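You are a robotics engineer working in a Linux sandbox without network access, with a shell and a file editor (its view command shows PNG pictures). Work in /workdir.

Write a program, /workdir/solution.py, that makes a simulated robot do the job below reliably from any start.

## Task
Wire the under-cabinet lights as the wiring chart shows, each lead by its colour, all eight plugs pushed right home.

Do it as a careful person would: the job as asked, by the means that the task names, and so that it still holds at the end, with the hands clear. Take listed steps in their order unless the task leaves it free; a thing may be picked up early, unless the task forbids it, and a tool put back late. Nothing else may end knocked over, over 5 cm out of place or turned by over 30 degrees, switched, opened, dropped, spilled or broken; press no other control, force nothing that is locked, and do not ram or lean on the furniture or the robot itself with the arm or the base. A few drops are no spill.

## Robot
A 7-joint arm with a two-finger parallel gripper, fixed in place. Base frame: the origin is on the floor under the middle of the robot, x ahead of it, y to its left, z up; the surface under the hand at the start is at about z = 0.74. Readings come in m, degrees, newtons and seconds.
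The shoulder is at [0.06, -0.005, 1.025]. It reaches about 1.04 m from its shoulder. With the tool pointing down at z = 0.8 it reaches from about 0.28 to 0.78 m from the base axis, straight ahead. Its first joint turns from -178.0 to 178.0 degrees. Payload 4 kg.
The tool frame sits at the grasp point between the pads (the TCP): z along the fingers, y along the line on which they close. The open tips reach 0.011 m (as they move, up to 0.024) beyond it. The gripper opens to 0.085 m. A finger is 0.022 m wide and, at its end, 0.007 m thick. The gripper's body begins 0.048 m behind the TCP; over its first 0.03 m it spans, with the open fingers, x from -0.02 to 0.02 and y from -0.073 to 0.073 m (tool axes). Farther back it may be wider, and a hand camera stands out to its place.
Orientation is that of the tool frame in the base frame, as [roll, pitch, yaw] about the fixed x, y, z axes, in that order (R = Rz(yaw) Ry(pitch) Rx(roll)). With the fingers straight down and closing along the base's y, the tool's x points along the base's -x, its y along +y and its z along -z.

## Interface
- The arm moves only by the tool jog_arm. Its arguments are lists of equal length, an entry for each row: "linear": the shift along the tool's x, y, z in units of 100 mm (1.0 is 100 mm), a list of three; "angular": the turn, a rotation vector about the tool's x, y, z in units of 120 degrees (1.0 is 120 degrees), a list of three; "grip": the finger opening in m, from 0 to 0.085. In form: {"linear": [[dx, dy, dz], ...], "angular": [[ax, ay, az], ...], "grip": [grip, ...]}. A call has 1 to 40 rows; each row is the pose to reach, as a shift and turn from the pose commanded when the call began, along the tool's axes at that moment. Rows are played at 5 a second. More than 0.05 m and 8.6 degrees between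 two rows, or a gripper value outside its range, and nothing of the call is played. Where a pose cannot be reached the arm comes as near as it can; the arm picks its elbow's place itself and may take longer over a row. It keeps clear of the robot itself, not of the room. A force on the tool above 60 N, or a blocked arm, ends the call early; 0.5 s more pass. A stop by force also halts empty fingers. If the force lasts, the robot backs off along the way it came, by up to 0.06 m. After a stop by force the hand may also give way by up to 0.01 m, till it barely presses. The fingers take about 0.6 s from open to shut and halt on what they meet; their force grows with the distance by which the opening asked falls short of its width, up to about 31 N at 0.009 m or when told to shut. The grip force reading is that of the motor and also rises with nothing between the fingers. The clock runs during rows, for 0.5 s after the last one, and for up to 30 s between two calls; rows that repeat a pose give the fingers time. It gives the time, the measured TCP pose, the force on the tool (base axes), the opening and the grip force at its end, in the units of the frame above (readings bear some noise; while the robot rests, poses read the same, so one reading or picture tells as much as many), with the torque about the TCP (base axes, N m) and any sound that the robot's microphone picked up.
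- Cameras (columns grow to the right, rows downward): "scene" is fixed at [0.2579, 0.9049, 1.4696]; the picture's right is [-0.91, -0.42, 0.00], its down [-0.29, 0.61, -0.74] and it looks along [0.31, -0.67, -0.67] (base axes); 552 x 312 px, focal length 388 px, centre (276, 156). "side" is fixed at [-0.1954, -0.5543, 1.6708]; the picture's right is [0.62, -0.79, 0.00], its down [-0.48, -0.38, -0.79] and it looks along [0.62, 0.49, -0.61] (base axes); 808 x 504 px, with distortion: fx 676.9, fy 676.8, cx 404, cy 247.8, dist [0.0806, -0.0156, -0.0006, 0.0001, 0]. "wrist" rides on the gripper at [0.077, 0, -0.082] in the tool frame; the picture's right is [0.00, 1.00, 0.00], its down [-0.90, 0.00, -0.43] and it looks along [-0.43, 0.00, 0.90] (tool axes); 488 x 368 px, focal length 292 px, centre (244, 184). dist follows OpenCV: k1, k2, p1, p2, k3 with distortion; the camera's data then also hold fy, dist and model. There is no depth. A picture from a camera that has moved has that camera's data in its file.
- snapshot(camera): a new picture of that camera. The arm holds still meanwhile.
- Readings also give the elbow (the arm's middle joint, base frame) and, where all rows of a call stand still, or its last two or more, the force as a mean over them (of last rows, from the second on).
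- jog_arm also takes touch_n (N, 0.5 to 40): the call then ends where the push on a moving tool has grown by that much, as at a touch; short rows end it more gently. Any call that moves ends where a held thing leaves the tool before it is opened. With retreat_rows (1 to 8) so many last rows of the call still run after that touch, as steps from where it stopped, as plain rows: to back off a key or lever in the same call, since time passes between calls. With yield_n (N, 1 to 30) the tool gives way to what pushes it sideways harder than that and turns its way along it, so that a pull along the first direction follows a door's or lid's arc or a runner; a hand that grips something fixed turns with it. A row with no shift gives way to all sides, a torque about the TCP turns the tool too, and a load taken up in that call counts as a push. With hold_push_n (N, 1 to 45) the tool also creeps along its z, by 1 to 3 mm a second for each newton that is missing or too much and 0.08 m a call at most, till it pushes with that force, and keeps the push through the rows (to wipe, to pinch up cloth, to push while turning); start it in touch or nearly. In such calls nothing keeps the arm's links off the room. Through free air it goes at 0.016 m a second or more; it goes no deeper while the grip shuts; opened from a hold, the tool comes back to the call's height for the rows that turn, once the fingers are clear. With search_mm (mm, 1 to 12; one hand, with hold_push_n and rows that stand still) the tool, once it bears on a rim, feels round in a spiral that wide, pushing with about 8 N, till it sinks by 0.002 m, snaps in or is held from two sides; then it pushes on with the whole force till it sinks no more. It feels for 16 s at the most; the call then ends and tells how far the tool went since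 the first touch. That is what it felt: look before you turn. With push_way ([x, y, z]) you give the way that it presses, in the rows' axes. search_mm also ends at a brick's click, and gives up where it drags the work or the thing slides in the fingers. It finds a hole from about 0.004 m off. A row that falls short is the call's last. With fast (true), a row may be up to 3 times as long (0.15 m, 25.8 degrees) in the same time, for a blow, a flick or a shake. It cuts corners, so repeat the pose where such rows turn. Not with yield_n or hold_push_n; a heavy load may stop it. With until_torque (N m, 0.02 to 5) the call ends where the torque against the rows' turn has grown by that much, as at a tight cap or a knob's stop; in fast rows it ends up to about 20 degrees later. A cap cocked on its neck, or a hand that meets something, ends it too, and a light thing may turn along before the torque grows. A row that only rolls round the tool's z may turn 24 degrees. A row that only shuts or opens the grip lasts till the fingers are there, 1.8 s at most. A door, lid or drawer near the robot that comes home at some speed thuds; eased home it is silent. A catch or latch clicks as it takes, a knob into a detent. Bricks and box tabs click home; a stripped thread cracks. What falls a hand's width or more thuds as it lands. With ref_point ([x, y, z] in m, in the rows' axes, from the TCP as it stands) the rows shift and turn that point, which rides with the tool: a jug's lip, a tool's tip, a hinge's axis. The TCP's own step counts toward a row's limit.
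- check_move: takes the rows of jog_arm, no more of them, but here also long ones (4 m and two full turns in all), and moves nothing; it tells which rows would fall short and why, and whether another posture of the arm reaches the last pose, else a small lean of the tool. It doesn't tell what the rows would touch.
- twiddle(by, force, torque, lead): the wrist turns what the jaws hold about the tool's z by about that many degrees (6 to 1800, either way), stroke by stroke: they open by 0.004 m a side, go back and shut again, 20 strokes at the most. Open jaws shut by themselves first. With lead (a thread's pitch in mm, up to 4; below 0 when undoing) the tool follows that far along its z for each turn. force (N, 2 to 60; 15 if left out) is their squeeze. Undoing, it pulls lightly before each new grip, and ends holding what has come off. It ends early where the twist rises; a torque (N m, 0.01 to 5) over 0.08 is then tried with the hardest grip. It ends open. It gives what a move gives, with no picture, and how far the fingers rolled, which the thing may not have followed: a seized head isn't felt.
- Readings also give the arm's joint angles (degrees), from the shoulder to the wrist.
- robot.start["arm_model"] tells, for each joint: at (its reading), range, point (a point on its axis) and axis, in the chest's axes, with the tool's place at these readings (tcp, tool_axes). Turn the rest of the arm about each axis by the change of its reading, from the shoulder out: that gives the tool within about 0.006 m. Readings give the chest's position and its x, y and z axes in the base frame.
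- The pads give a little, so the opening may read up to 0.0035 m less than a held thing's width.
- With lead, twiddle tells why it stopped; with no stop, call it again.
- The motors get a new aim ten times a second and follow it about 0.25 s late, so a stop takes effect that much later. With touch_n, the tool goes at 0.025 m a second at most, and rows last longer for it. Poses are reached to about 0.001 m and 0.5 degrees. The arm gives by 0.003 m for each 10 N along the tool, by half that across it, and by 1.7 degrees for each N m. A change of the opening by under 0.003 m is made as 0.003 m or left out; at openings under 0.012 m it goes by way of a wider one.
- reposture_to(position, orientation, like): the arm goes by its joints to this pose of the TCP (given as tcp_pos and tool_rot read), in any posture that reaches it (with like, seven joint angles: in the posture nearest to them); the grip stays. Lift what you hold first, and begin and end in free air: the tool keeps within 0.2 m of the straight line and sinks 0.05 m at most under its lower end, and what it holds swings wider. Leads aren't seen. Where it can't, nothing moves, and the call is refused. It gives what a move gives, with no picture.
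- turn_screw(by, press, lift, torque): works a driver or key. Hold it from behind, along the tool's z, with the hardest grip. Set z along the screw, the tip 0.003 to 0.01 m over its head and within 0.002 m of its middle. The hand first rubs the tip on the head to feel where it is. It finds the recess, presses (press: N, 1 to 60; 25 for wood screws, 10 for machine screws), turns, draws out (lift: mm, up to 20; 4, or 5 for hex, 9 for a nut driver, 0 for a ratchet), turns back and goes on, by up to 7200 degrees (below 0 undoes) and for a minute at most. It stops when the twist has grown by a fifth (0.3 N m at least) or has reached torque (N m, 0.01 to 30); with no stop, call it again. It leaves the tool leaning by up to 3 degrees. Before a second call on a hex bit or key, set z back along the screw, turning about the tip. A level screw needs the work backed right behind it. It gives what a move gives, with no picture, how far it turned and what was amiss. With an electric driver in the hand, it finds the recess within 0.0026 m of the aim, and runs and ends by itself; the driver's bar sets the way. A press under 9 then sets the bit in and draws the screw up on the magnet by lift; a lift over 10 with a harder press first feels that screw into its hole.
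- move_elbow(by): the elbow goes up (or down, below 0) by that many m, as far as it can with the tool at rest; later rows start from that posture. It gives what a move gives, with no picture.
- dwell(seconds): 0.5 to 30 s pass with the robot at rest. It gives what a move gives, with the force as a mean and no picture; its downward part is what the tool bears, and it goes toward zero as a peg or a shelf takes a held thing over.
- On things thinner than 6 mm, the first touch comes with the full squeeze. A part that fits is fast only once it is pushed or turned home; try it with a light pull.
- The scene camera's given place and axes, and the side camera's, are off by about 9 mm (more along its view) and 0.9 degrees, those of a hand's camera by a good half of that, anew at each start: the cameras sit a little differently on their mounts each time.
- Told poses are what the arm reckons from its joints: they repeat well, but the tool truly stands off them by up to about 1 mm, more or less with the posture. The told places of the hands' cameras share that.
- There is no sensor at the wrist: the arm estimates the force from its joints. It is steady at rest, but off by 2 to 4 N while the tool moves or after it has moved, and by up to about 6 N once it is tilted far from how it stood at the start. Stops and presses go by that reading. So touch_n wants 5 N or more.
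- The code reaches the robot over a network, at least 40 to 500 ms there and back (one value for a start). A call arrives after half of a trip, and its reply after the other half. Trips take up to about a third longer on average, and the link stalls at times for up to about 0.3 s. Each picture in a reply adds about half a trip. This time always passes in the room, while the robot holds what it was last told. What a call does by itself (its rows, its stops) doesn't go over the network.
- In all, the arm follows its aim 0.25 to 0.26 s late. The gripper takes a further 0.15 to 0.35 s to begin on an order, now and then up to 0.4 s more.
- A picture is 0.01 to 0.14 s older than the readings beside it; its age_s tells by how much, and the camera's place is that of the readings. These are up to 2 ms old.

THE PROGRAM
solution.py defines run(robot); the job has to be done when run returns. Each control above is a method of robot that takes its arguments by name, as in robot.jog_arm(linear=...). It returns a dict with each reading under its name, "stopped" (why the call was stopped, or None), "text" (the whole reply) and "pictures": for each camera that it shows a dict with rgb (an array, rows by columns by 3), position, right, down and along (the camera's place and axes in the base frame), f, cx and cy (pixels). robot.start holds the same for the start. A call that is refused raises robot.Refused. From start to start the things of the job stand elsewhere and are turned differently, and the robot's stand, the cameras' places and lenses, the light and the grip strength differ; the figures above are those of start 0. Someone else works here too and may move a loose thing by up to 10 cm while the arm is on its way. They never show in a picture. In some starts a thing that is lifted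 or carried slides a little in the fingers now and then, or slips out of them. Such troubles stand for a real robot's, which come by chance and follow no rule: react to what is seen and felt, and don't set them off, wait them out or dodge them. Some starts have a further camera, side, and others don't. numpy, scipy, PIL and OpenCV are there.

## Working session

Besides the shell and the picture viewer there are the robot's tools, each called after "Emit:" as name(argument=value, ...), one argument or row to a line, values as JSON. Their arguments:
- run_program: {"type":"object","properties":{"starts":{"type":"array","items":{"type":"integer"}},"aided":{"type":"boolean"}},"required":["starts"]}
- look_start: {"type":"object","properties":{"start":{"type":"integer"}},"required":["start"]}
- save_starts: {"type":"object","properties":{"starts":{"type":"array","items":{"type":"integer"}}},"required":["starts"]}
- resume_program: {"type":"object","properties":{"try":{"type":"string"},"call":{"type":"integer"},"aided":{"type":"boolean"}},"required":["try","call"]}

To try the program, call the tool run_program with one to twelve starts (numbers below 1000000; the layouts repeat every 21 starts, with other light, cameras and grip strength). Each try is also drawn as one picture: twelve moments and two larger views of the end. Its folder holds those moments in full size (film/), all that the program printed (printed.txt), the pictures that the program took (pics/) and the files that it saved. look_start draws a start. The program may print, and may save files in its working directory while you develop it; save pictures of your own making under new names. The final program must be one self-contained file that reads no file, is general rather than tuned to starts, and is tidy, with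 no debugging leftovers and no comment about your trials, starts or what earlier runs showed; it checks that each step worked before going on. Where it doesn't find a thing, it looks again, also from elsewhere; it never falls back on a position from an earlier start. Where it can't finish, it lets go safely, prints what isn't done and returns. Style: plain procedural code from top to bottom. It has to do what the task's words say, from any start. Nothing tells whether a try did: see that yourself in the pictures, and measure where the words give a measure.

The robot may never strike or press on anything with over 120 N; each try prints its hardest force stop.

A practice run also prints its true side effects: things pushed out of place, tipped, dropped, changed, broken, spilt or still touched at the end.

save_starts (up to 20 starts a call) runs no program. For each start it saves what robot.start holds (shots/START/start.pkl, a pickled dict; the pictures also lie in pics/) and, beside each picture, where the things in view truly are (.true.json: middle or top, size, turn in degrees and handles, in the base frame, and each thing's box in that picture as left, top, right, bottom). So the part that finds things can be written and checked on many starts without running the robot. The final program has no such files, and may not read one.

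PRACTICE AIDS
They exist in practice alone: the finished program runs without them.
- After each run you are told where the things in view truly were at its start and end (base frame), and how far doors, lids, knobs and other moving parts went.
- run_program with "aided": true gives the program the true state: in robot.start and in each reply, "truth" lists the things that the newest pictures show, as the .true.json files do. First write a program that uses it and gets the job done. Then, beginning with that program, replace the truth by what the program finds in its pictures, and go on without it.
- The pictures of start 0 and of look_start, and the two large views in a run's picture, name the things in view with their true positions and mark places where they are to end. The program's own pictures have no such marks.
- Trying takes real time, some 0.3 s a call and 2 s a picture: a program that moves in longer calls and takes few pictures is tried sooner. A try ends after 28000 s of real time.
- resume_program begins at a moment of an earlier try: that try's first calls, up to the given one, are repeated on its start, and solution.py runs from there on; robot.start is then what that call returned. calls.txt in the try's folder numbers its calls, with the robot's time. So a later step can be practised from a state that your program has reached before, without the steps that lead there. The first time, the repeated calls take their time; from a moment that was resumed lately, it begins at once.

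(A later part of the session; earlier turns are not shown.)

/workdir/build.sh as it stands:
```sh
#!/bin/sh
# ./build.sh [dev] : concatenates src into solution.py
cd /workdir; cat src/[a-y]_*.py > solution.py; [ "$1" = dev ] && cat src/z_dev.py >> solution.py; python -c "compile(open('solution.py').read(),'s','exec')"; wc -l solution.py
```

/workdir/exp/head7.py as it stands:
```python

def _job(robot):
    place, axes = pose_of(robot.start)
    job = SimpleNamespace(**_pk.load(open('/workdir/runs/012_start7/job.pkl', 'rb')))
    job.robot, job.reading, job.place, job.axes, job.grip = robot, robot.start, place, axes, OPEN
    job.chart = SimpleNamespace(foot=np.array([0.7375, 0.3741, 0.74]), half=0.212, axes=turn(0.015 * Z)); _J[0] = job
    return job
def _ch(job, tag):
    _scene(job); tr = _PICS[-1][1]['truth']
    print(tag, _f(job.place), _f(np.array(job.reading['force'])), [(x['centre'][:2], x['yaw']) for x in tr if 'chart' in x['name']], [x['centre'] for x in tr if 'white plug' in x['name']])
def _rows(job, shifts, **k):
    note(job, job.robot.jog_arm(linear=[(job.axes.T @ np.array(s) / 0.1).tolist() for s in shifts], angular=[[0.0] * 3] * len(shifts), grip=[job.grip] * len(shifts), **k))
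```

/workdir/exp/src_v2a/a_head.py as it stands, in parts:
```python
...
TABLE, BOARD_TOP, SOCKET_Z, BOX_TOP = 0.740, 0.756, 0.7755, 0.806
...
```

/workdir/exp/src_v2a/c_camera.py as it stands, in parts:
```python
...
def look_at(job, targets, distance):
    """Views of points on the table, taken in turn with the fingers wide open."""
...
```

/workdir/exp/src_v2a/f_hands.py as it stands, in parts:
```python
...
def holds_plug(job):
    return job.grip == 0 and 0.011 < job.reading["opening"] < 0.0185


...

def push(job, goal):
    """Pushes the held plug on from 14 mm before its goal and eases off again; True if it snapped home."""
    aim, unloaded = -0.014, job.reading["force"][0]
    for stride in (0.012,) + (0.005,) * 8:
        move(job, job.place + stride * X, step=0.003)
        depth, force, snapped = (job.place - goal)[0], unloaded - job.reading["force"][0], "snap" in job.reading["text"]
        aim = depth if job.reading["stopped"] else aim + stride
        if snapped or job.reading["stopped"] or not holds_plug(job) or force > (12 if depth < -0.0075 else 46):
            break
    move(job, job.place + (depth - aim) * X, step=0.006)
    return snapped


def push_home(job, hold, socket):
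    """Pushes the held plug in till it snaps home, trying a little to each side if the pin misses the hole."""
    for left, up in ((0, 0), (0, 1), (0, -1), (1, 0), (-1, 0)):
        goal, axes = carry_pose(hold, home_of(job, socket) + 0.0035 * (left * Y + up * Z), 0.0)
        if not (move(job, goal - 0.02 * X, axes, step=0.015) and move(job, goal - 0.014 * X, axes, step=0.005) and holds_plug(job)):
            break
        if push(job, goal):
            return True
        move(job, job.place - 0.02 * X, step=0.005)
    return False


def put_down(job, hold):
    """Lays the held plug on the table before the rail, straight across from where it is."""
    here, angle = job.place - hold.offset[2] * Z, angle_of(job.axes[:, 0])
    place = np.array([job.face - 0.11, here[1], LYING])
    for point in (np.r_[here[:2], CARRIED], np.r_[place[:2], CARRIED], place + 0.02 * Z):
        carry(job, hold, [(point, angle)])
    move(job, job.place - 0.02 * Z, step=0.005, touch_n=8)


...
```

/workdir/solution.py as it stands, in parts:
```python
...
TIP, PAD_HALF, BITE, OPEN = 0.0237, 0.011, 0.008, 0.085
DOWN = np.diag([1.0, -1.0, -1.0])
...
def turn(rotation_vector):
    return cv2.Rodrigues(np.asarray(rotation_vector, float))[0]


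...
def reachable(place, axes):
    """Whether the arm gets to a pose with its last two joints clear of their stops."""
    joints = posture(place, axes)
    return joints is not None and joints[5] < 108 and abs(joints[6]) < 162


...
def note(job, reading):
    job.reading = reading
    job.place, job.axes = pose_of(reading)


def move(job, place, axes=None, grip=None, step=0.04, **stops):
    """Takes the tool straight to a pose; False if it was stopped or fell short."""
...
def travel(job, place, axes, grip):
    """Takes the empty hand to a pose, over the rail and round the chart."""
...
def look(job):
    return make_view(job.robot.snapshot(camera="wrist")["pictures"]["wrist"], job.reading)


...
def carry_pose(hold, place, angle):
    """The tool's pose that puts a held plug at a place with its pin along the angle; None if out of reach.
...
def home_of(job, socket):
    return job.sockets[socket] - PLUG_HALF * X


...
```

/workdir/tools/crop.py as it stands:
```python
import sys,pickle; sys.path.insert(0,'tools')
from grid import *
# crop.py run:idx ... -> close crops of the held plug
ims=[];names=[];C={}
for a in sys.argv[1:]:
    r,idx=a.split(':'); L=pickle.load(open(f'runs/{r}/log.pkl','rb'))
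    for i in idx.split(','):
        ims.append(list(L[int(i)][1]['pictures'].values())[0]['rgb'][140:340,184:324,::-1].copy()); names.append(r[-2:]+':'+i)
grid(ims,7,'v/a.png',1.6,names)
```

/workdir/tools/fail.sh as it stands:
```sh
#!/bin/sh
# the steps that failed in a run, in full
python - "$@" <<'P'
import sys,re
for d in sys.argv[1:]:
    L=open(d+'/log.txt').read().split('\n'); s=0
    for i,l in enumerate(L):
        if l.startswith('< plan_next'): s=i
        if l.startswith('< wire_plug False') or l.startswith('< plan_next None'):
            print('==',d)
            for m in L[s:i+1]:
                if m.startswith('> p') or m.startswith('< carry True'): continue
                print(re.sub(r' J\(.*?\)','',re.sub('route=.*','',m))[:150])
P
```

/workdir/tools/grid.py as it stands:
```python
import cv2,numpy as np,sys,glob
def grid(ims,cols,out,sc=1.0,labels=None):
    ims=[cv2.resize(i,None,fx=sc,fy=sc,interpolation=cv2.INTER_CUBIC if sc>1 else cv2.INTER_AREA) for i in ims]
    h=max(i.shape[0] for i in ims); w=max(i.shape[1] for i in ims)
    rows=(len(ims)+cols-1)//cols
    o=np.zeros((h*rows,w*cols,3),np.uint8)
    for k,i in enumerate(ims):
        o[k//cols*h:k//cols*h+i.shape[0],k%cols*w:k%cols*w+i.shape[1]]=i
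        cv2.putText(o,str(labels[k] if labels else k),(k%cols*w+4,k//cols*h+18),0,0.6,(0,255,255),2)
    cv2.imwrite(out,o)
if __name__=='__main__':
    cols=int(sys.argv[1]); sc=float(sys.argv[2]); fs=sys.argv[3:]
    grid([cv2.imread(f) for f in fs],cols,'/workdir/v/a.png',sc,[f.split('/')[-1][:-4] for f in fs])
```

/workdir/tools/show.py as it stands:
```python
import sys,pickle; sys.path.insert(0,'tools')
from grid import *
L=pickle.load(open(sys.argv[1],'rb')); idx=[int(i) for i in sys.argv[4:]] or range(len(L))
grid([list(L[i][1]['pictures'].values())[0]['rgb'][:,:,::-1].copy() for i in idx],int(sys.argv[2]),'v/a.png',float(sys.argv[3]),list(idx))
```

View /workdir/v/a.png

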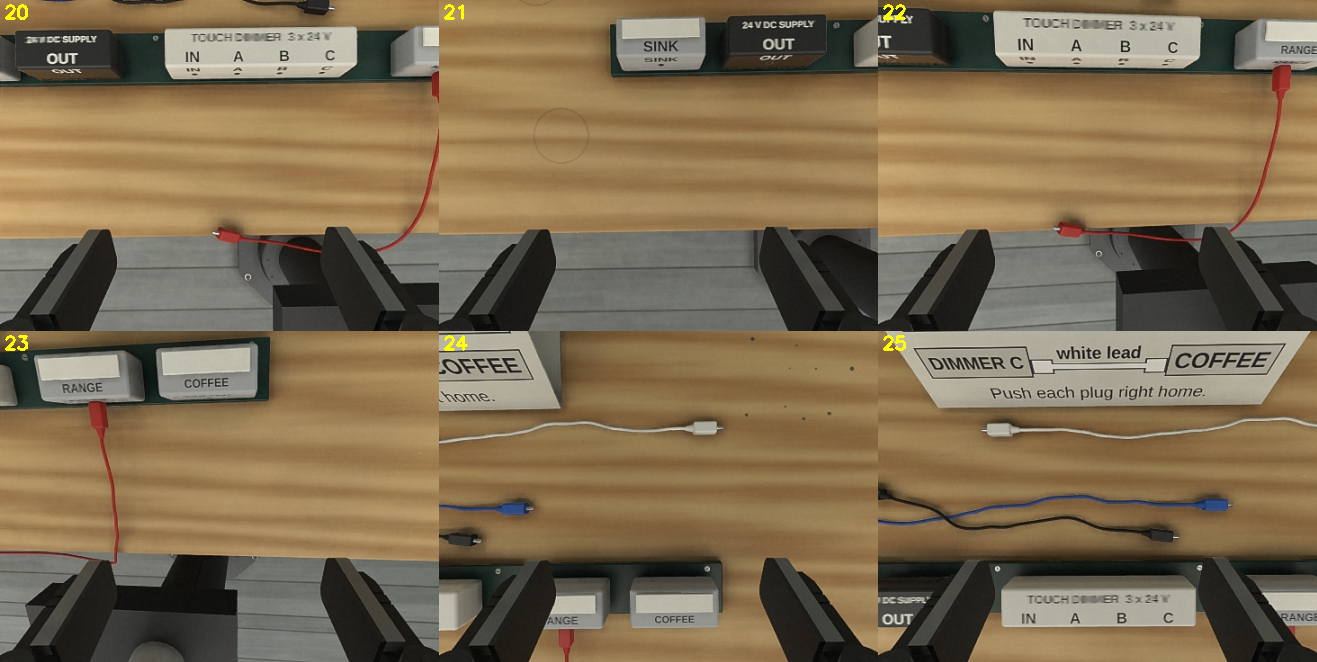

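```bash
cd /workdir && python - <<'E'
def sub(f, a, b):
    s = open(f).read(); assert a in s, (f, a); open(f, 'w').write(s.replace(a, b))
s = open('src/f_hands.py').read()
a = s.index('def push(job'); b = s.index('def put_down')
s = s[:a] + '''def push(job, goal):
    """Pushes the held plug on from 14 mm before its goal and eases off again; tells if it is home, missed the hole or jammed."""
    aim, unloaded = -0.014, job.reading["force"][0]
    for stride in (0.012,) + (0.005,) * 8:
        move(job, job.place + stride * X, step=0.003)
        depth, force = (job.place - goal)[0], unloaded - job.reading["force"][0]
        aim = depth if job.reading["stopped"] else aim + stride
        outcome = "home" if "snap" in job.reading["text"] else "missed" if depth < -0.0075 and force > 12 else "jammed"
        if outcome != "jammed" or force > 46 or depth > 0.004 or job.reading["stopped"] or not holds_plug(job):
            break
    move(job, job.place + (depth - aim) * X, step=0.006)
    return outcome


def push_home(job, hold, socket):
    """Pushes the held plug in till it snaps home, trying a little to each side if the pin misses the hole."""
    for left, up in ((0, 0), (0, -1), (0, 1), (1, 0), (-1, 0)):
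        goal, axes = carry_pose(hold, home_of(job, socket) + 0.0035 * (left * Y + up * Z), 0.0)
        if not (move(job, goal - 0.02 * X, axes, step=0.015) and move(job, goal - 0.014 * X, axes, step=0.005) and holds_plug(job)):
            break
        outcome = push(job, goal)
        if outcome == "home":
            return True
        move(job, job.place - 0.02 * X, step=0.005)
        if outcome == "jammed":
            break
    return False


''' + s[b:]
open('src/f_hands.py', 'w').write(s)
E
sed -n '/^def _job/,$p' solution.py | head -0; ls exp; grep -h "snap" runs/020_start*/log.txt | awk '{print $3}' | tr -d '()' | cut -d, -f1 | sort | uniq -c | awk '{printf "%s ",$2}'; cat runs/017_start7/printed.txt | cut -c1-200; ls runs/017_start7 runs/017_start7/pics
```

```text
D.pkl
M.pkl
base.py
e1.py
e2.py
e3.py
e4.py
e5.py
head7.py
m0b.npy
m1.npy
src_v1
src_v2a
0.4399 0.4462 0.4468 0.4483 0.4485 0.4486 0.4487 0.4488 0.4489 0.449 0.4491 0.4492 0.4493 0.4494 0.4495 0.4496 0.4498 0.4499 0.45 0.4501 0.4503 0.4504 0.4505 0.4507 0.4508 0.4511 0.4512 0.4515 0.4522 0.4567 0.499 0.4993 0.5001 0.5002 0.5009 0.5012 0.0032
pinched (0.7752,0.1264,0.7697) (-0.4,-1.2,-0.1) [([0.833, 0.377], -89.0)] [[0.679, 0.47, 0.748], [0.781, -0.034, 0.747]]
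front (0.7393,0.1312,0.7747) (0,-1.8,-1.7) [([0.832, 0.377], -89.0)] [[0.679, 0.47, 0.748], [0.776, -0.024, 0.748]]
10 (0.7396,0.1379,0.7782) (0,-1.2,-1.4) [([0.832, 0.377], -89.0)] [[0.679, 0.47, 0.748], [0.775, -0.023, 0.749]]
25 (0.7396,0.1244,0.7745) (0.1,1.2,-1.6) [([0.832, 0.37], -89.0)] [[0.681, 0.464, 0.747], [0.77, -0.041, 0.753]]
40 (0.7397,0.1088,0.7713) (0.3,0.6,-1.3) [([0.832, 0.351], -87.0)] [[0.678, 0.44, 0.747], [0.756, -0.058, 0.751]]
52 (0.7401,0.0925,0.7686) (-0.2,0.8,-2) [([0.829, 0.331], -86.0)] [[0.677, 0.419, 0.747], [0.75, -0.073, 0.752]]
out (0.6943,0.0572,0.7893) (0.8,-0.6,-1.4) [([0.801, 0.295], -90.0)] [[0.676, 0.397, 0.747], [0.719, -0.104, 0.752]]
[] real 77s
runs/017_start7:
calls.txt
film
film.png
job.pkl
log.pkl
log.txt
pics
printed.txt
solution.py

runs/017_start7/pics:
043_wrist.json
043_wrist.png
048_scene.json
048_scene.png
050_scene.json
050_scene.png
052_scene.json
052_scene.png
054_scene.json
054_scene.png
056_scene.json
056_scene.png
058_scene.json
058_scene.png
060_scene.json
060_scene.png
066_wrist.json
066_wrist.png
```

```bash
cd /workdir && sed -n '/^def _rows/,$p' runs/017_start7/solution.py | tail -n +3; python - <<'E'
import sys; sys.path.insert(0,'tools')
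from grid import *
import cv2
grid([cv2.imread(f'runs/017_start7/pics/{n}.png') for n in ('043_wrist','066_wrist')],2,'v/a.png',1.5,['a','b'])
E
sed -n 28,46p runs/017_start7/calls.txt | cut -c1-100
```

```text
def _pose(tip, pitch, roll):
    axes = frame_of(-np.pi / 2, 0.0, np.radians(roll)) @ turn(-np.radians(pitch) * Y) @ DOWN
    return np.array(tip) - (TIP - 0.002) * axes[:, 2], axes
def _run(robot):
    job = _job(robot)
    r = 15 if _pose((0, 0, 0), 0, 15)[1][0, 2] > 0 else -15
    p, a = _pose((0.781, 0.13, 0.747), -10, r)
    travel(job, p + 0.08 * Z, a, 0.03); look(job)
    move(job, p + 0.012 * Z, a); move(job, p - 0.004 * Z, a, step=0.004, touch_n=6); move(job, job.place + 0.001 * Z); set_grip(job, 0.0); print(job.reading['opening']); _ch(job, 'pinched')
    move(job, *_pose((0.745, 0.135, 0.754), -10, r), step=0.01); _ch(job, 'front')
    for k, pitch in enumerate((10, 25, 40, 52)):
        move(job, *_pose((0.745, 0.135 - (0, 0.02, 0.04, 0.06)[k], 0.756), pitch, r * (1 + 0.12 * k)), step=0.004); _ch(job, pitch)
    move(job, *_pose((0.70, 0.05, 0.77), 20, r), step=0.01); _ch(job, 'out')
    let_go(job); look_at(job, [np.array([0.7, 0.12, TABLE])], 0.36)
28 58.0 s reposture_to
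29 58.0 s snapshot
30 61.6 s reposture_to
31 64.6 s jog_arm
32 64.6 s snapshot
33 65.6 s jog_arm
34 67.4 s jog_arm
35 68.2 s jog_arm
36 69.5 s jog_arm
37 69.6 s snapshot
38 71.1 s jog_arm
39 71.2 s snapshot
40 72.4 s jog_arm
41 72.4 s snapshot
42 74.5 s jog_arm
43 74.6 s snapshot
44 76.1 s jog_arm
45 76.2 s snapshot
46 77.8 s jog_arm
```

View /workdir/v/a.png

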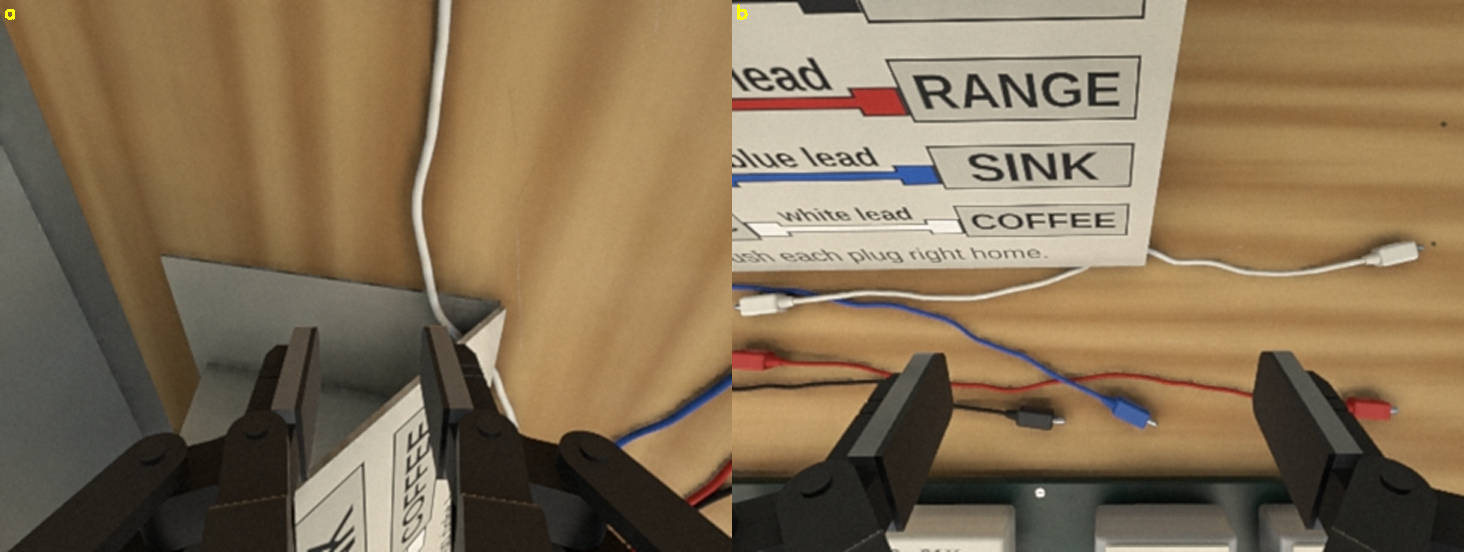

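```bash
cd /workdir && cat > exp/x1.py <<'E'
def _tip(opening): return 0.024 - 0.057 + np.sqrt(0.057 ** 2 - (opening / 2 - 0.005) ** 2)
def _axes(side, roll, lean, yaw): return turn(-side * np.radians(roll) * X) @ turn(-np.radians(lean) * Y) @ turn(np.radians(yaw) * Z) @ DOWN
def _outer(axes, side, opening):
    s = np.sign(axes[1, 1]) * side
    return axes @ (0, s * (opening / 2 + 0.006), _tip(opening))
def _spread(job, side, axes, at, press, drag, top=0.08):
    ops = np.arange(0.008, top + 0.001, 0.004)
    base = _outer(axes, side, 0.0)
    shifts = [base - _outer(axes, side, o) + side * drag * o * Y * abs(axes[1, 1]) for o in ops]
    note(job, job.robot.jog_arm(linear=[(job.axes.T @ s / 0.1).tolist() for s in shifts], angular=[[0.0] * 3] * len(ops), grip=[float(o) for o in ops]))
    job.grip = float(ops[-1])
def _run(robot):
    job = _job(robot); side = -1
    corner = job.chart.foot + job.chart.axes @ (0, side * job.chart.half, 0)
    yaw = next(y for y in (180, 170, 190, 160, 200) if reachable(corner + 0.02 * Z, _axes(side, 8, 15, y)))
    a = _axes(side, 0, 15, yaw); print('yaw', yaw, corner)
    off = a @ (0, 0, TIP) - 0.003 * Z
    travel(job, corner + (0.075, side * 0.07, 0.08) - off, a, 0.0)
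    move(job, corner + (0.075, side * 0.07, 0.0012) - off, a, step=0.02)
    move(job, corner + (0.005, side * 0.05, 0.0012) - off, a, step=0.008); _ch(job, 'swept')
    move(job, corner + (0.01, side * 0.05, 0.06) - off, a, grip=0.06); look(job)
    move(job, corner + (0.0, side * 0.02, 0.07) - off, a, grip=0.06); look(job)
E
cat > tools/exp.sh <<'E'
#!/bin/sh
cd /workdir; ./build.sh dev >/dev/null; cat exp/head7.py "$@" >> solution.py; python -c "compile(open('solution.py').read(),'s','exec')"
E
chmod +x tools/exp.sh; tools/exp.sh exp/x1.py
```

```text
(no output)
```

Emit:
resume_program(
  try="012_start7",
  call=30,
  aided=true,
)

```text
start 7: the program ran to its end; ended at 77 s after 10 calls; force stops 0; side effects: none; picture: runs/021_start7/film.png
truly, at the start (base frame, m): black lead middle [0.609, 0.365, 0.743]; black plug middle [0.635, 0.556, 0.747], turned -103.0 degrees; black plug middle [0.583, 0.174, 0.747], turned -128.0 degrees; red lead middle [0.61, 0.155, 0.743]; red plug middle [0.631, 0.407, 0.747], turned -145.0 degrees; red plug middle [0.589, -0.097, 0.747], turned 140.0 degrees; blue lead middle [0.679, 0.373, 0.743]; blue plug middle [0.75, 0.657, 0.747], turned 98.0 degrees; blue plug middle [0.587, 0.097, 0.748], turned -116.0 degrees; white lead middle [0.736, 0.219, 0.745]; white plug middle [0.679, 0.472, 0.748], turned -82.0 degrees; white plug middle [0.781, -0.035, 0.747], turned 162.0 degrees
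truly, at the end (base frame, m): black lead middle [0.609, 0.365, 0.743]; black plug middle [0.635, 0.556, 0.747], turned -103.0 degrees; black plug middle [0.583, 0.174, 0.747], turned -127.0 degrees; red lead middle [0.605, 0.156, 0.743]; red plug middle [0.631, 0.407, 0.747], turned 104.0 degrees; red plug middle [0.589, -0.097, 0.747], turned 133.0 degrees; blue lead middle [0.678, 0.373, 0.743]; blue plug middle [0.75, 0.657, 0.747], turned 84.0 degrees; blue plug middle [0.586, 0.097, 0.747], turned 133.0 degrees; white lead middle [0.716, 0.234, 0.745]; white plug middle [0.679, 0.471, 0.748], turned -82.0 degrees; white plug middle [0.622, 0.107, 0.747], turned -46.0 degrees; wiring chart middle [0.831, 0.377, 0.873], turned -90.0 degrees
yaw 160 [0.74067988 0.16212385 0.74      ]
swept (0.7396,0.1127,0.7674) (1.3,-1.4,-1) [([0.832, 0.377], -89.0)] [[0.679, 0.472, 0.748], [0.759, -0.008, 0.747]]
[] real 22s
```

```bash
cd /workdir && cut -c1-130 runs/021_start7/log.txt | grep "#"; python tools/show.py runs/021_start7/log.pkl 3 1.0
```

```text
  #1 t62/2 (0.5832,-0.0396,0.9931) F(0.3,-0.5,0) o85.1 J(-7,17,-1,102,-4,36,9) 
  #2 t67/6 (0.5981,0.0917,0.8455) F(-0.6,-0.9,0.5) o0.0 J(-10,40,-33,99,42,38,114) 
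  #3 t70/8 (0.8098,0.0903,0.8469) F(-0.4,-0.6,-0.8) o0.0 J(-2,66,-35,42,38,65,138) 
  #4 t71/9 (0.8096,0.092,0.7674) F(0.4,-1.7,-1.5) o0.0 J(-2,71,-33,46,39,57,135) 
  #5 t74/14 (0.7396,0.1127,0.7674) F(1.3,-1.4,-1) o0.0 J(-3,62,-30,68,42,46,124) 
  #7 t75/17 (0.744,0.1109,0.8246) F(0.5,-1,-2.1) o60.0 J(-4,58,-33,64,39,53,128) 
  #8 pic 1
  #9 t76/21 (0.7359,0.1427,0.836) F(1.4,-0.4,-0.8) o60.0 J(-1,57,-32,65,39,54,124) 
  #10 pic 2
```

View /workdir/v/a.png

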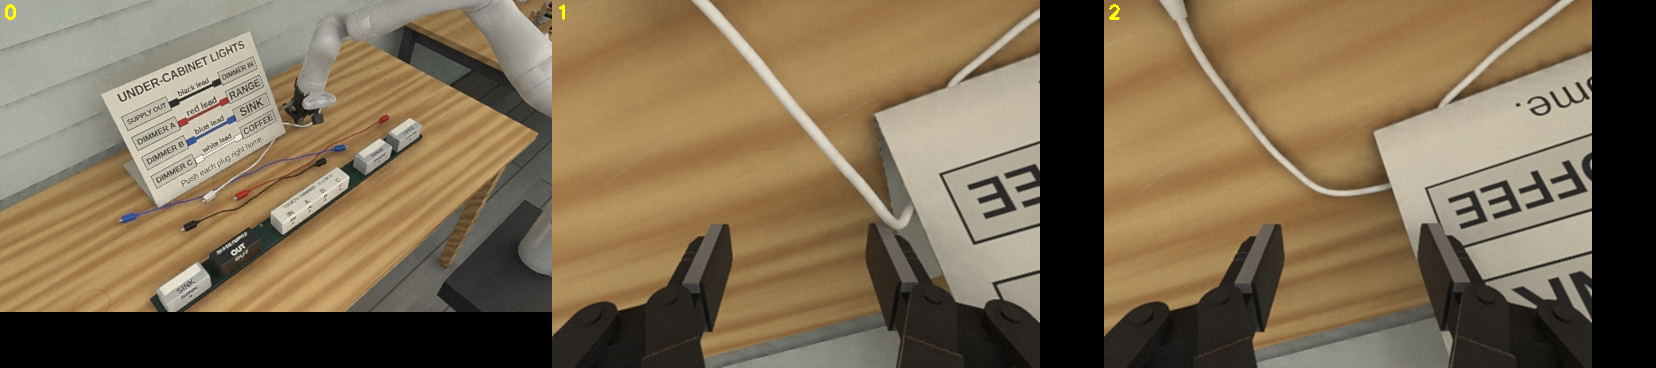

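```bash
cd /workdir && sed -i '/^def _run/,$d' exp/x1.py && cat > exp/x2.py <<'E'
def _run(robot):
    job = _job(robot); side = -1
    a = _axes(side, 25, 10, 0); at = np.array([0.786, 0.130, TABLE + 0.006])
    p = at - _outer(a, side, 0.0); print(reachable(p, a), p)
    travel(job, p + (0, side * 0.06, 0.08), a, 0.0)
    move(job, p + 0.03 * Z, a, step=0.02); look(job)
    move(job, p + 0.008 * Z, a, step=0.01); f0 = job.reading['force'][2]
    move(job, p - 0.012 * Z, a, step=0.003, touch_n=6); print(job.place - p, job.reading['force'])
    move(job, job.place - 0.004 * Z); _ch(job, 'pressed'); look(job)
    _spread(job, side, a, at, 0, 1.0); _ch(job, 'spread'); look(job); print(job.reading['opening'])
    move(job, job.place + (0, side * 0.01, 0.03)); move(job, job.place + (-0.02, side * 0.05, 0.05)); look(job)
    look_at(job, [np.array([0.7, 0.12, TABLE])], 0.25); _ch(job, 'end')
E
tools/exp.sh exp/x1.py exp/x2.py
```

```text
(no output)
```

Emit:
resume_program(
  try="012_start7",
  call=30,
  aided=true,
)

```text
start 7: the program ran to its end; ended at 79 s after 17 calls; force stops 0; side effects: none; picture: runs/022_start7/film.png
truly, at the start (base frame, m): black lead middle [0.609, 0.365, 0.743]; black plug middle [0.635, 0.556, 0.747], turned -103.0 degrees; black plug middle [0.583, 0.174, 0.747], turned -128.0 degrees; red lead middle [0.61, 0.155, 0.743]; red plug middle [0.631, 0.407, 0.747], turned -145.0 degrees; red plug middle [0.589, -0.097, 0.747], turned 140.0 degrees; blue lead middle [0.679, 0.373, 0.743]; blue plug middle [0.75, 0.657, 0.747], turned 98.0 degrees; blue plug middle [0.587, 0.097, 0.748], turned -116.0 degrees; white lead middle [0.736, 0.219, 0.745]; white plug middle [0.679, 0.472, 0.748], turned -82.0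 degrees; white plug middle [0.781, -0.035, 0.747], turned 162.0 degrees
truly, at the end (base frame, m): black lead middle [0.609, 0.365, 0.743]; black plug middle [0.635, 0.556, 0.747], turned -103.0 degrees; black plug middle [0.583, 0.174, 0.747], turned -128.0 degrees; red lead middle [0.61, 0.155, 0.743]; red plug middle [0.631, 0.407, 0.747], turned -144.0 degrees; red plug middle [0.589, -0.097, 0.747], turned 140.0 degrees; blue lead middle [0.679, 0.373, 0.743]; blue plug middle [0.75, 0.657, 0.747], turned -112.0 degrees; blue plug middle [0.587, 0.097, 0.748], turned -116.0 degrees; white lead middle [0.745, 0.196, 0.744]; white plug middle [0.68, 0.448, 0.747], turned 22.0 degrees; white plug middle [0.786, -0.058, 0.747], turned 160.0 degrees; wiring chart middle [0.839, 0.36, 0.873], turned -86.0 degrees
True [0.7818706  0.12554055 0.76976053]
[ 0.0003294  -0.00064055 -0.00276053] [-0.5, -1.9, 2.3]
pressed (0.7822,0.1249,0.7666) (-0.6,-2,5.7) [([0.832, 0.377], -89.0)] [[0.679, 0.472, 0.748], [0.781, -0.035, 0.747]]
spread (0.7835,0.095,0.7696) (-0.5,1.3,1.9) [([0.839, 0.36], -86.0)] [[0.68, 0.448, 0.747], [0.786, -0.062, 0.747]]
0.0808
end (0.6658,0.12,0.883) (0.2,-1.3,-0.3) [([0.839, 0.36], -86.0)] [[0.68, 0.448, 0.747], [0.786, -0.058, 0.747]]
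[] real 34s
```

```bash
cd /workdir && python tools/show.py $(ls -d runs/* | tail -1)/log.pkl 4 0.8
```

```text
(no output)
```

View /workdir/v/a.png

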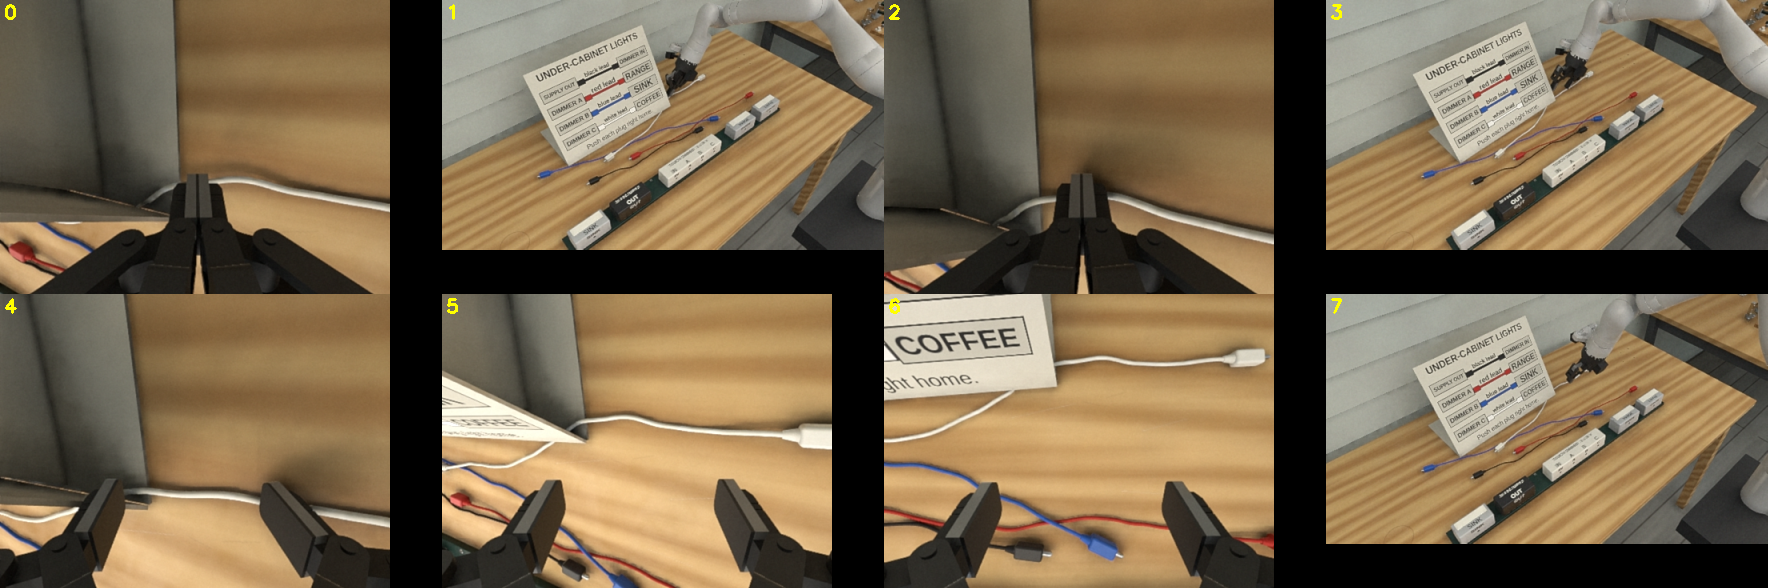

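```bash
cd /workdir
cat > exp/x2.py <<'E'
def _spread(job, side, axes, press, drag, top=0.084):
    ops = np.r_[np.zeros(5), np.arange(0.012, top + 0.001, 0.004), top, top]
    base = _outer(axes, side, 0.0)
    shifts = [base - _outer(axes, side, o) + side * drag * o * Y * abs(axes[1, 1]) for o in ops]
    note(job, job.robot.jog_arm(linear=[(job.axes.T @ s / 0.1).tolist() for s in shifts], angular=[[0.0] * 3] * len(ops), grip=[float(o) for o in ops],
                                hold_push_n=press, push_way=(job.axes.T @ -Z).tolist()))
    job.grip = float(ops[-1])
def _run(robot):
    job = _job(robot); side = -1
    a = _axes(side, 25, 10, 0); at = np.array([0.784, 0.135, TABLE + 0.006])
    p = at - _outer(a, side, 0.0); print(reachable(p, a), p)
    travel(job, p + (0, side * 0.06, 0.08), a, 0.0)
    move(job, p + 0.03 * Z, a, step=0.02)
    move(job, p + 0.008 * Z, a, step=0.01); f0 = job.reading['force'][2]
    move(job, p - 0.012 * Z, a, step=0.003, touch_n=6); print(job.place - p, job.reading['force']); look(job)
    _spread(job, side, a, 22, 0.5); _ch(job, 'spread'); look(job); print(job.reading['opening'], job.reading['text'][-300:])
    move(job, job.place + (0, side * 0.01, 0.03)); move(job, job.place + (-0.02, side * 0.05, 0.05)); look(job)
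    look_at(job, [np.array([0.7, 0.15, TABLE])], 0.25); _ch(job, 'end')
E
tools/exp.sh exp/x1.py exp/x2.py
```

```text
(no output)
```

Emit:
resume_program(
  try="012_start7",
  call=30,
  aided=true,
)

```text
start 7: the program ran to its end; ended at 88 s after 15 calls; force stops 0; side effects: none; picture: runs/023_start7/film.png
truly, at the start (base frame, m): black lead middle [0.609, 0.365, 0.743]; black plug middle [0.635, 0.556, 0.747], turned -103.0 degrees; black plug middle [0.583, 0.174, 0.747], turned -128.0 degrees; red lead middle [0.61, 0.155, 0.743]; red plug middle [0.631, 0.407, 0.747], turned -145.0 degrees; red plug middle [0.589, -0.097, 0.747], turned 140.0 degrees; blue lead middle [0.679, 0.373, 0.743]; blue plug middle [0.75, 0.657, 0.747], turned 98.0 degrees; blue plug middle [0.587, 0.097, 0.748], turned -116.0 degrees; white lead middle [0.736, 0.219, 0.745]; white plug middle [0.679, 0.472, 0.748], turned -82.0 degrees; white plug middle [0.781, -0.035, 0.747], turned 162.0 degrees
truly, at the end (base frame, m): black lead middle [0.609, 0.365, 0.743]; black plug middle [0.635, 0.556, 0.747], turned -103.0 degrees; black plug middle [0.583, 0.174, 0.747], turned -128.0 degrees; red lead middle [0.61, 0.155, 0.743]; red plug middle [0.631, 0.407, 0.747], turned -134.0 degrees; red plug middle [0.589, -0.097, 0.747], turned 140.0 degrees; blue lead middle [0.678, 0.374, 0.743]; blue plug middle [0.75, 0.657, 0.748], turned 67.0 degrees; blue plug middle [0.587, 0.097, 0.748], turned -116.0 degrees; white lead middle [0.735, 0.223, 0.744]; white plug middle [0.679, 0.475, 0.747], turned -34.0 degrees; white plug middle [0.781, -0.03, 0.747], turned -152.0 degrees; wiring chart middle [0.835, 0.397, 0.873], turned -87.0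 degrees
True [0.7798706  0.13054055 0.76976053]
[ 0.0003294   0.00035945 -0.00246053] [0.1, -1.2, 2.2]
spread (0.787,0.1367,0.7516) (-5.3,-1.2,22.9) [([0.835, 0.399], -87.0)] [[0.679, 0.475, 0.747], [0.782, -0.035, 0.747]]
0.0811 
opening: 0.0811
grip_force: 0.0
joint angles: [-2.5, 69.6, -9.9, 48.7, -18.5, 52.1, 6.8]
elbow: [0.4529, -0.023, 1.173]
joints allow a turn about the tool's z of: [200.0, -190.0]
chest position: [-0.0007, -0.0001, 1.0247]
chest axes: [[1.0, 0.0, 0.0007], [0.0, 1.0, 0.0001], [-0.0007, -0.0001, 1.0]]
end (0.6658,0.1483,0.8834) (-1,-0.4,-0.8) [([0.835, 0.397], -87.0)] [[0.679, 0.475, 0.747], [0.781, -0.03, 0.747]]
[] real 50s
```

```bash
cd /workdir && python tools/show.py $(ls -d runs/* | tail -1)/log.pkl 4 0.8 0 2 3 4
```

```text
(no output)
```

View /workdir/v/a.png

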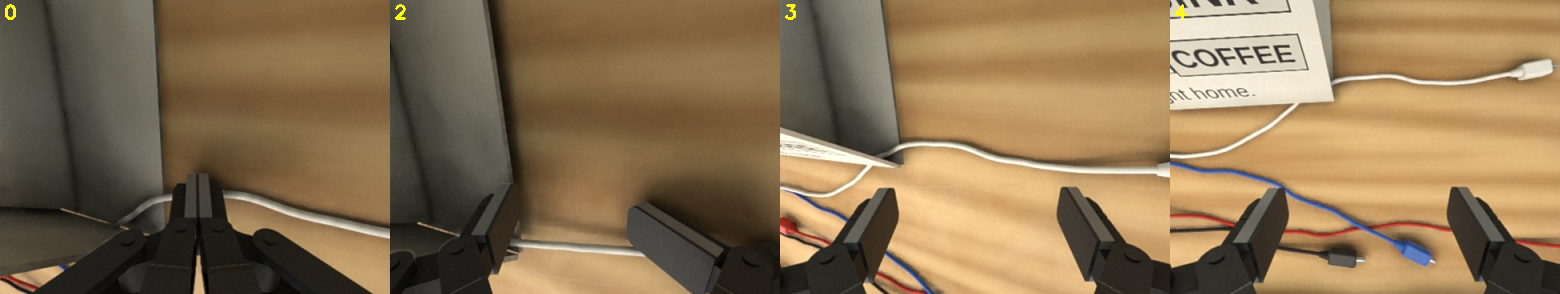

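```bash
cd /workdir && cat > exp/x2.py <<'E'
def _spread(job, side, axes, press, pre, drag, top=0.084):
    ops = np.r_[np.arange(0.012, top + 0.001, 0.006), top, top]
    base = _outer(axes, side, 0.0)
    first = [side * d * Y for d in np.r_[0, 0, np.linspace(0, pre, 8), pre]]
    shifts = first + [first[-1] + base - _outer(axes, side, o) + side * drag * o * Y * abs(axes[1, 1]) for o in ops]
    note(job, job.robot.jog_arm(linear=[(job.axes.T @ s / 0.1).tolist() for s in shifts], angular=[[0.0] * 3] * len(shifts), grip=[0.0] * len(first) + [float(o) for o in ops],
                                hold_push_n=press, push_way=(job.axes.T @ -Z).tolist()))
    job.grip = float(ops[-1])
def _run(robot):
    job = _job(robot); side = -1
    a = _axes(side, 22, 10, 0); at = np.array([0.783, 0.137, TABLE + 0.006])
    p = at - _outer(a, side, 0.0); print(reachable(p, a), p)
    travel(job, p + (0, side * 0.06, 0.08), a, 0.0)
    move(job, p + 0.03 * Z, a, step=0.02)
    move(job, p + 0.008 * Z, a, step=0.01); f0 = job.reading['force'][2]
    move(job, p - 0.012 * Z, a, step=0.003, touch_n=6); print(job.place - p, job.reading['force']); look(job)
    _spread(job, side, a, 9, 0.04, 0.05); _ch(job, 'spread'); look(job); print(job.reading['opening'])
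    move(job, job.place + (0, side * 0.01, 0.03)); move(job, job.place + (-0.02, side * 0.05, 0.05)); look(job)
    look_at(job, [np.array([0.7, 0.15, TABLE])], 0.25); _ch(job, 'end')
E
tools/exp.sh exp/x1.py exp/x2.py
```

```text
(no output)
```

Emit:
resume_program(
  try="012_start7",
  call=30,
  aided=true,
)

```text
start 7: the program ran to its end; ended at 79 s after 15 calls; force stops 0; side effects: none; picture: runs/024_start7/film.png
truly, at the start (base frame, m): black lead middle [0.609, 0.365, 0.743]; black plug middle [0.635, 0.556, 0.747], turned -103.0 degrees; black plug middle [0.583, 0.174, 0.747], turned -128.0 degrees; red lead middle [0.61, 0.155, 0.743]; red plug middle [0.631, 0.407, 0.747], turned -145.0 degrees; red plug middle [0.589, -0.097, 0.747], turned 140.0 degrees; blue lead middle [0.679, 0.373, 0.743]; blue plug middle [0.75, 0.657, 0.747], turned 98.0 degrees; blue plug middle [0.587, 0.097, 0.748], turned -116.0 degrees; white lead middle [0.736, 0.219, 0.745]; white plug middle [0.679, 0.472, 0.748], turned -82.0 degrees; white plug middle [0.781, -0.035, 0.747], turned 162.0 degrees
truly, at the end (base frame, m): black lead middle [0.609, 0.365, 0.743]; black plug middle [0.635, 0.556, 0.747], turned -103.0 degrees; black plug middle [0.583, 0.174, 0.747], turned -128.0 degrees; red lead middle [0.61, 0.155, 0.743]; red plug middle [0.631, 0.407, 0.747], turned -145.0 degrees; red plug middle [0.589, -0.097, 0.747], turned 140.0 degrees; blue lead middle [0.679, 0.373, 0.743]; blue plug middle [0.75, 0.657, 0.747], turned 50.0 degrees; blue plug middle [0.587, 0.097, 0.748], turned -116.0 degrees; white lead middle [0.739, 0.218, 0.744]; white plug middle [0.678, 0.47, 0.748], turned -78.0 degrees; white plug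 middle [0.787, -0.036, 0.747], turned 169.0 degrees; wiring chart middle [0.837, 0.39, 0.873], turned -87.0 degrees
True [0.7788706  0.13379019 0.76996136]
[ 2.94019854e-05 -3.90190415e-04 -2.56136048e-03] [-0.2, -1.1, 1.6]
spread (0.7827,0.1286,0.753) (-4.2,-7.1,10.7) [([0.84, 0.388], -86.0)] [[0.678, 0.466, 0.748], [0.787, -0.042, 0.747]]
0.0836
end (0.6655,0.1506,0.8846) (-0.2,-1.7,-0.3) [([0.837, 0.39], -87.0)] [[0.678, 0.47, 0.748], [0.787, -0.036, 0.747]]
[] real 34s
```

```bash
cd /workdir && python tools/show.py $(ls -d runs/* | tail -1)/log.pkl 4 0.8 0 2 3 4
```

```text
(no output)
```

View /workdir/v/a.png

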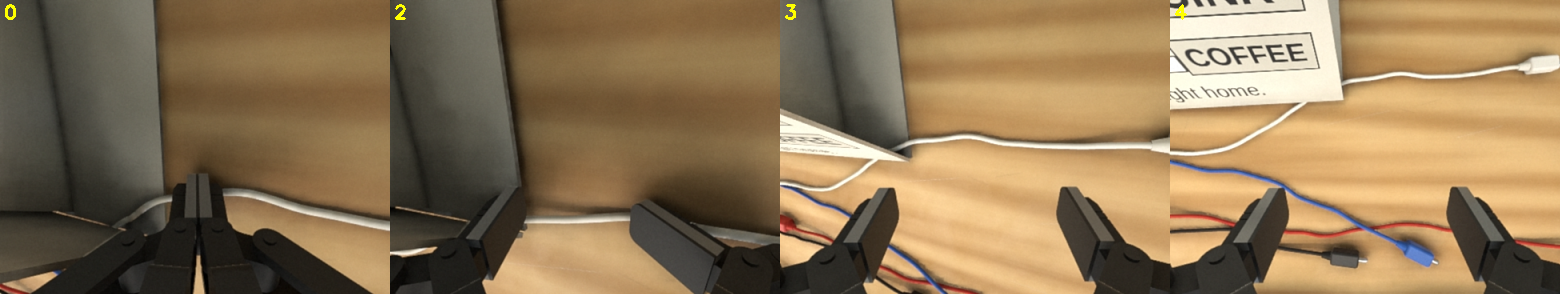

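```bash
cd /workdir
cat > exp/x2.py <<'E'
def _spread(job, side, axes, press, o0, o1, drag):
    ops = np.r_[o0, o0, np.linspace(max(o0, 0.012), o1, 8), o1, o1]
    base = _outer(axes, side, o0)
    shifts = [base - _outer(axes, side, o) + side * drag * (o - o0) * Y * abs(axes[1, 1]) for o in ops]
    note(job, job.robot.jog_arm(linear=[(job.axes.T @ s / 0.1).tolist() for s in shifts], angular=[[0.0] * 3] * len(shifts), grip=[float(o) for o in ops],
                                hold_push_n=press, push_way=(job.axes.T @ -Z).tolist()))
    job.grip = float(ops[-1])
def _run(robot):
    job = _job(robot); side = -1
    a = _axes(side, 22, 10, 0); at = np.array([0.781, 0.141, TABLE + 0.006])
    p = at - _outer(a, side, 0.0); print(reachable(p, a), p)
    travel(job, p + (0, side * 0.06, 0.08), a, 0.0)
    move(job, p + 0.03 * Z, a, step=0.02)
    move(job, p + 0.008 * Z, a, step=0.01); f0 = job.reading['force'][2]
    move(job, p - 0.012 * Z, a, step=0.003, touch_n=6); print(job.place - p, job.reading['force']); look(job)
    for o0, o1, drag in ((0, 0.035, 0.5), (0.035, 0.06, 0.0), (0.06, 0.084, 0.0)):
        _spread(job, side, a, 20, o0, o1, drag); _ch(job, 'spread'); look(job); print(job.reading['opening'], job.reading['grip_force'])
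    move(job, job.place + (0, side * 0.01, 0.03)); move(job, job.place + (-0.02, side * 0.05, 0.05)); look(job)
    look_at(job, [np.array([0.7, 0.18, TABLE])], 0.25); _ch(job, 'end')
E
tools/exp.sh exp/x1.py exp/x2.py
```

```text
(no output)
```

Emit:
resume_program(
  try="012_start7",
  call=30,
  aided=true,
)

```text
start 7: the program ran to its end; ended at 94 s after 21 calls; force stops 0; side effects: none; picture: runs/025_start7/film.png
truly, at the start (base frame, m): black lead middle [0.609, 0.365, 0.743]; black plug middle [0.635, 0.556, 0.747], turned -103.0 degrees; black plug middle [0.583, 0.174, 0.747], turned -128.0 degrees; red lead middle [0.61, 0.155, 0.743]; red plug middle [0.631, 0.407, 0.747], turned -145.0 degrees; red plug middle [0.589, -0.097, 0.747], turned 140.0 degrees; blue lead middle [0.679, 0.373, 0.743]; blue plug middle [0.75, 0.657, 0.747], turned 98.0 degrees; blue plug middle [0.587, 0.097, 0.748], turned -116.0 degrees; white lead middle [0.736, 0.219, 0.745]; white plug middle [0.679, 0.472, 0.748], turned -82.0 degrees; white plug middle [0.781, -0.035, 0.747], turned 162.0 degrees
truly, at the end (base frame, m): black lead middle [0.609, 0.365, 0.743]; black plug middle [0.635, 0.556, 0.747], turned -103.0 degrees; black plug middle [0.583, 0.174, 0.747], turned -128.0 degrees; red lead middle [0.61, 0.155, 0.743]; red plug middle [0.631, 0.407, 0.747], turned -141.0 degrees; red plug middle [0.589, -0.097, 0.747], turned 140.0 degrees; blue lead middle [0.676, 0.374, 0.743]; blue plug middle [0.746, 0.658, 0.747], turned -63.0 degrees; blue plug middle [0.587, 0.097, 0.748], turned -116.0 degrees; white lead middle [0.736, 0.233, 0.744]; white plug middle [0.68, 0.482, 0.748], turned -84.0 degrees; white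 plug middle [0.783, -0.018, 0.747], turned -172.0 degrees; wiring chart middle [0.836, 0.417, 0.873], turned -88.0 degrees
True [0.7768706  0.13779019 0.76996136]
[-0.0005706  -0.00029019 -0.00286136] [-0.6, -1.3, 2.5]
spread (0.7796,0.1341,0.7585) (-5.9,-5.8,19.9) [([0.834, 0.38], -89.0)] [[0.68, 0.471, 0.748], [0.782, -0.034, 0.747]]
0.0372 2.4
spread (0.7835,0.1417,0.7525) (-3,-10.7,20) [([0.839, 0.4], -88.0)] [[0.68, 0.472, 0.748], [0.783, -0.025, 0.747]]
0.0619 0.7
spread (0.7846,0.156,0.7509) (-6.1,-10.7,22.7) [([0.842, 0.418], -86.0)] [[0.68, 0.479, 0.748], [0.783, -0.023, 0.747]]
0.0815 0.1
end (0.6653,0.1806,0.884) (0.5,-0.6,-1.3) [([0.836, 0.417], -88.0)] [[0.68, 0.482, 0.748], [0.783, -0.018, 0.747]]
[] real 74s
```

```bash
cd /workdir && python tools/show.py $(ls -d runs/* | tail -1)/log.pkl 3 1.0 0 2 4 6 7 8
```

```text
(no output)
```

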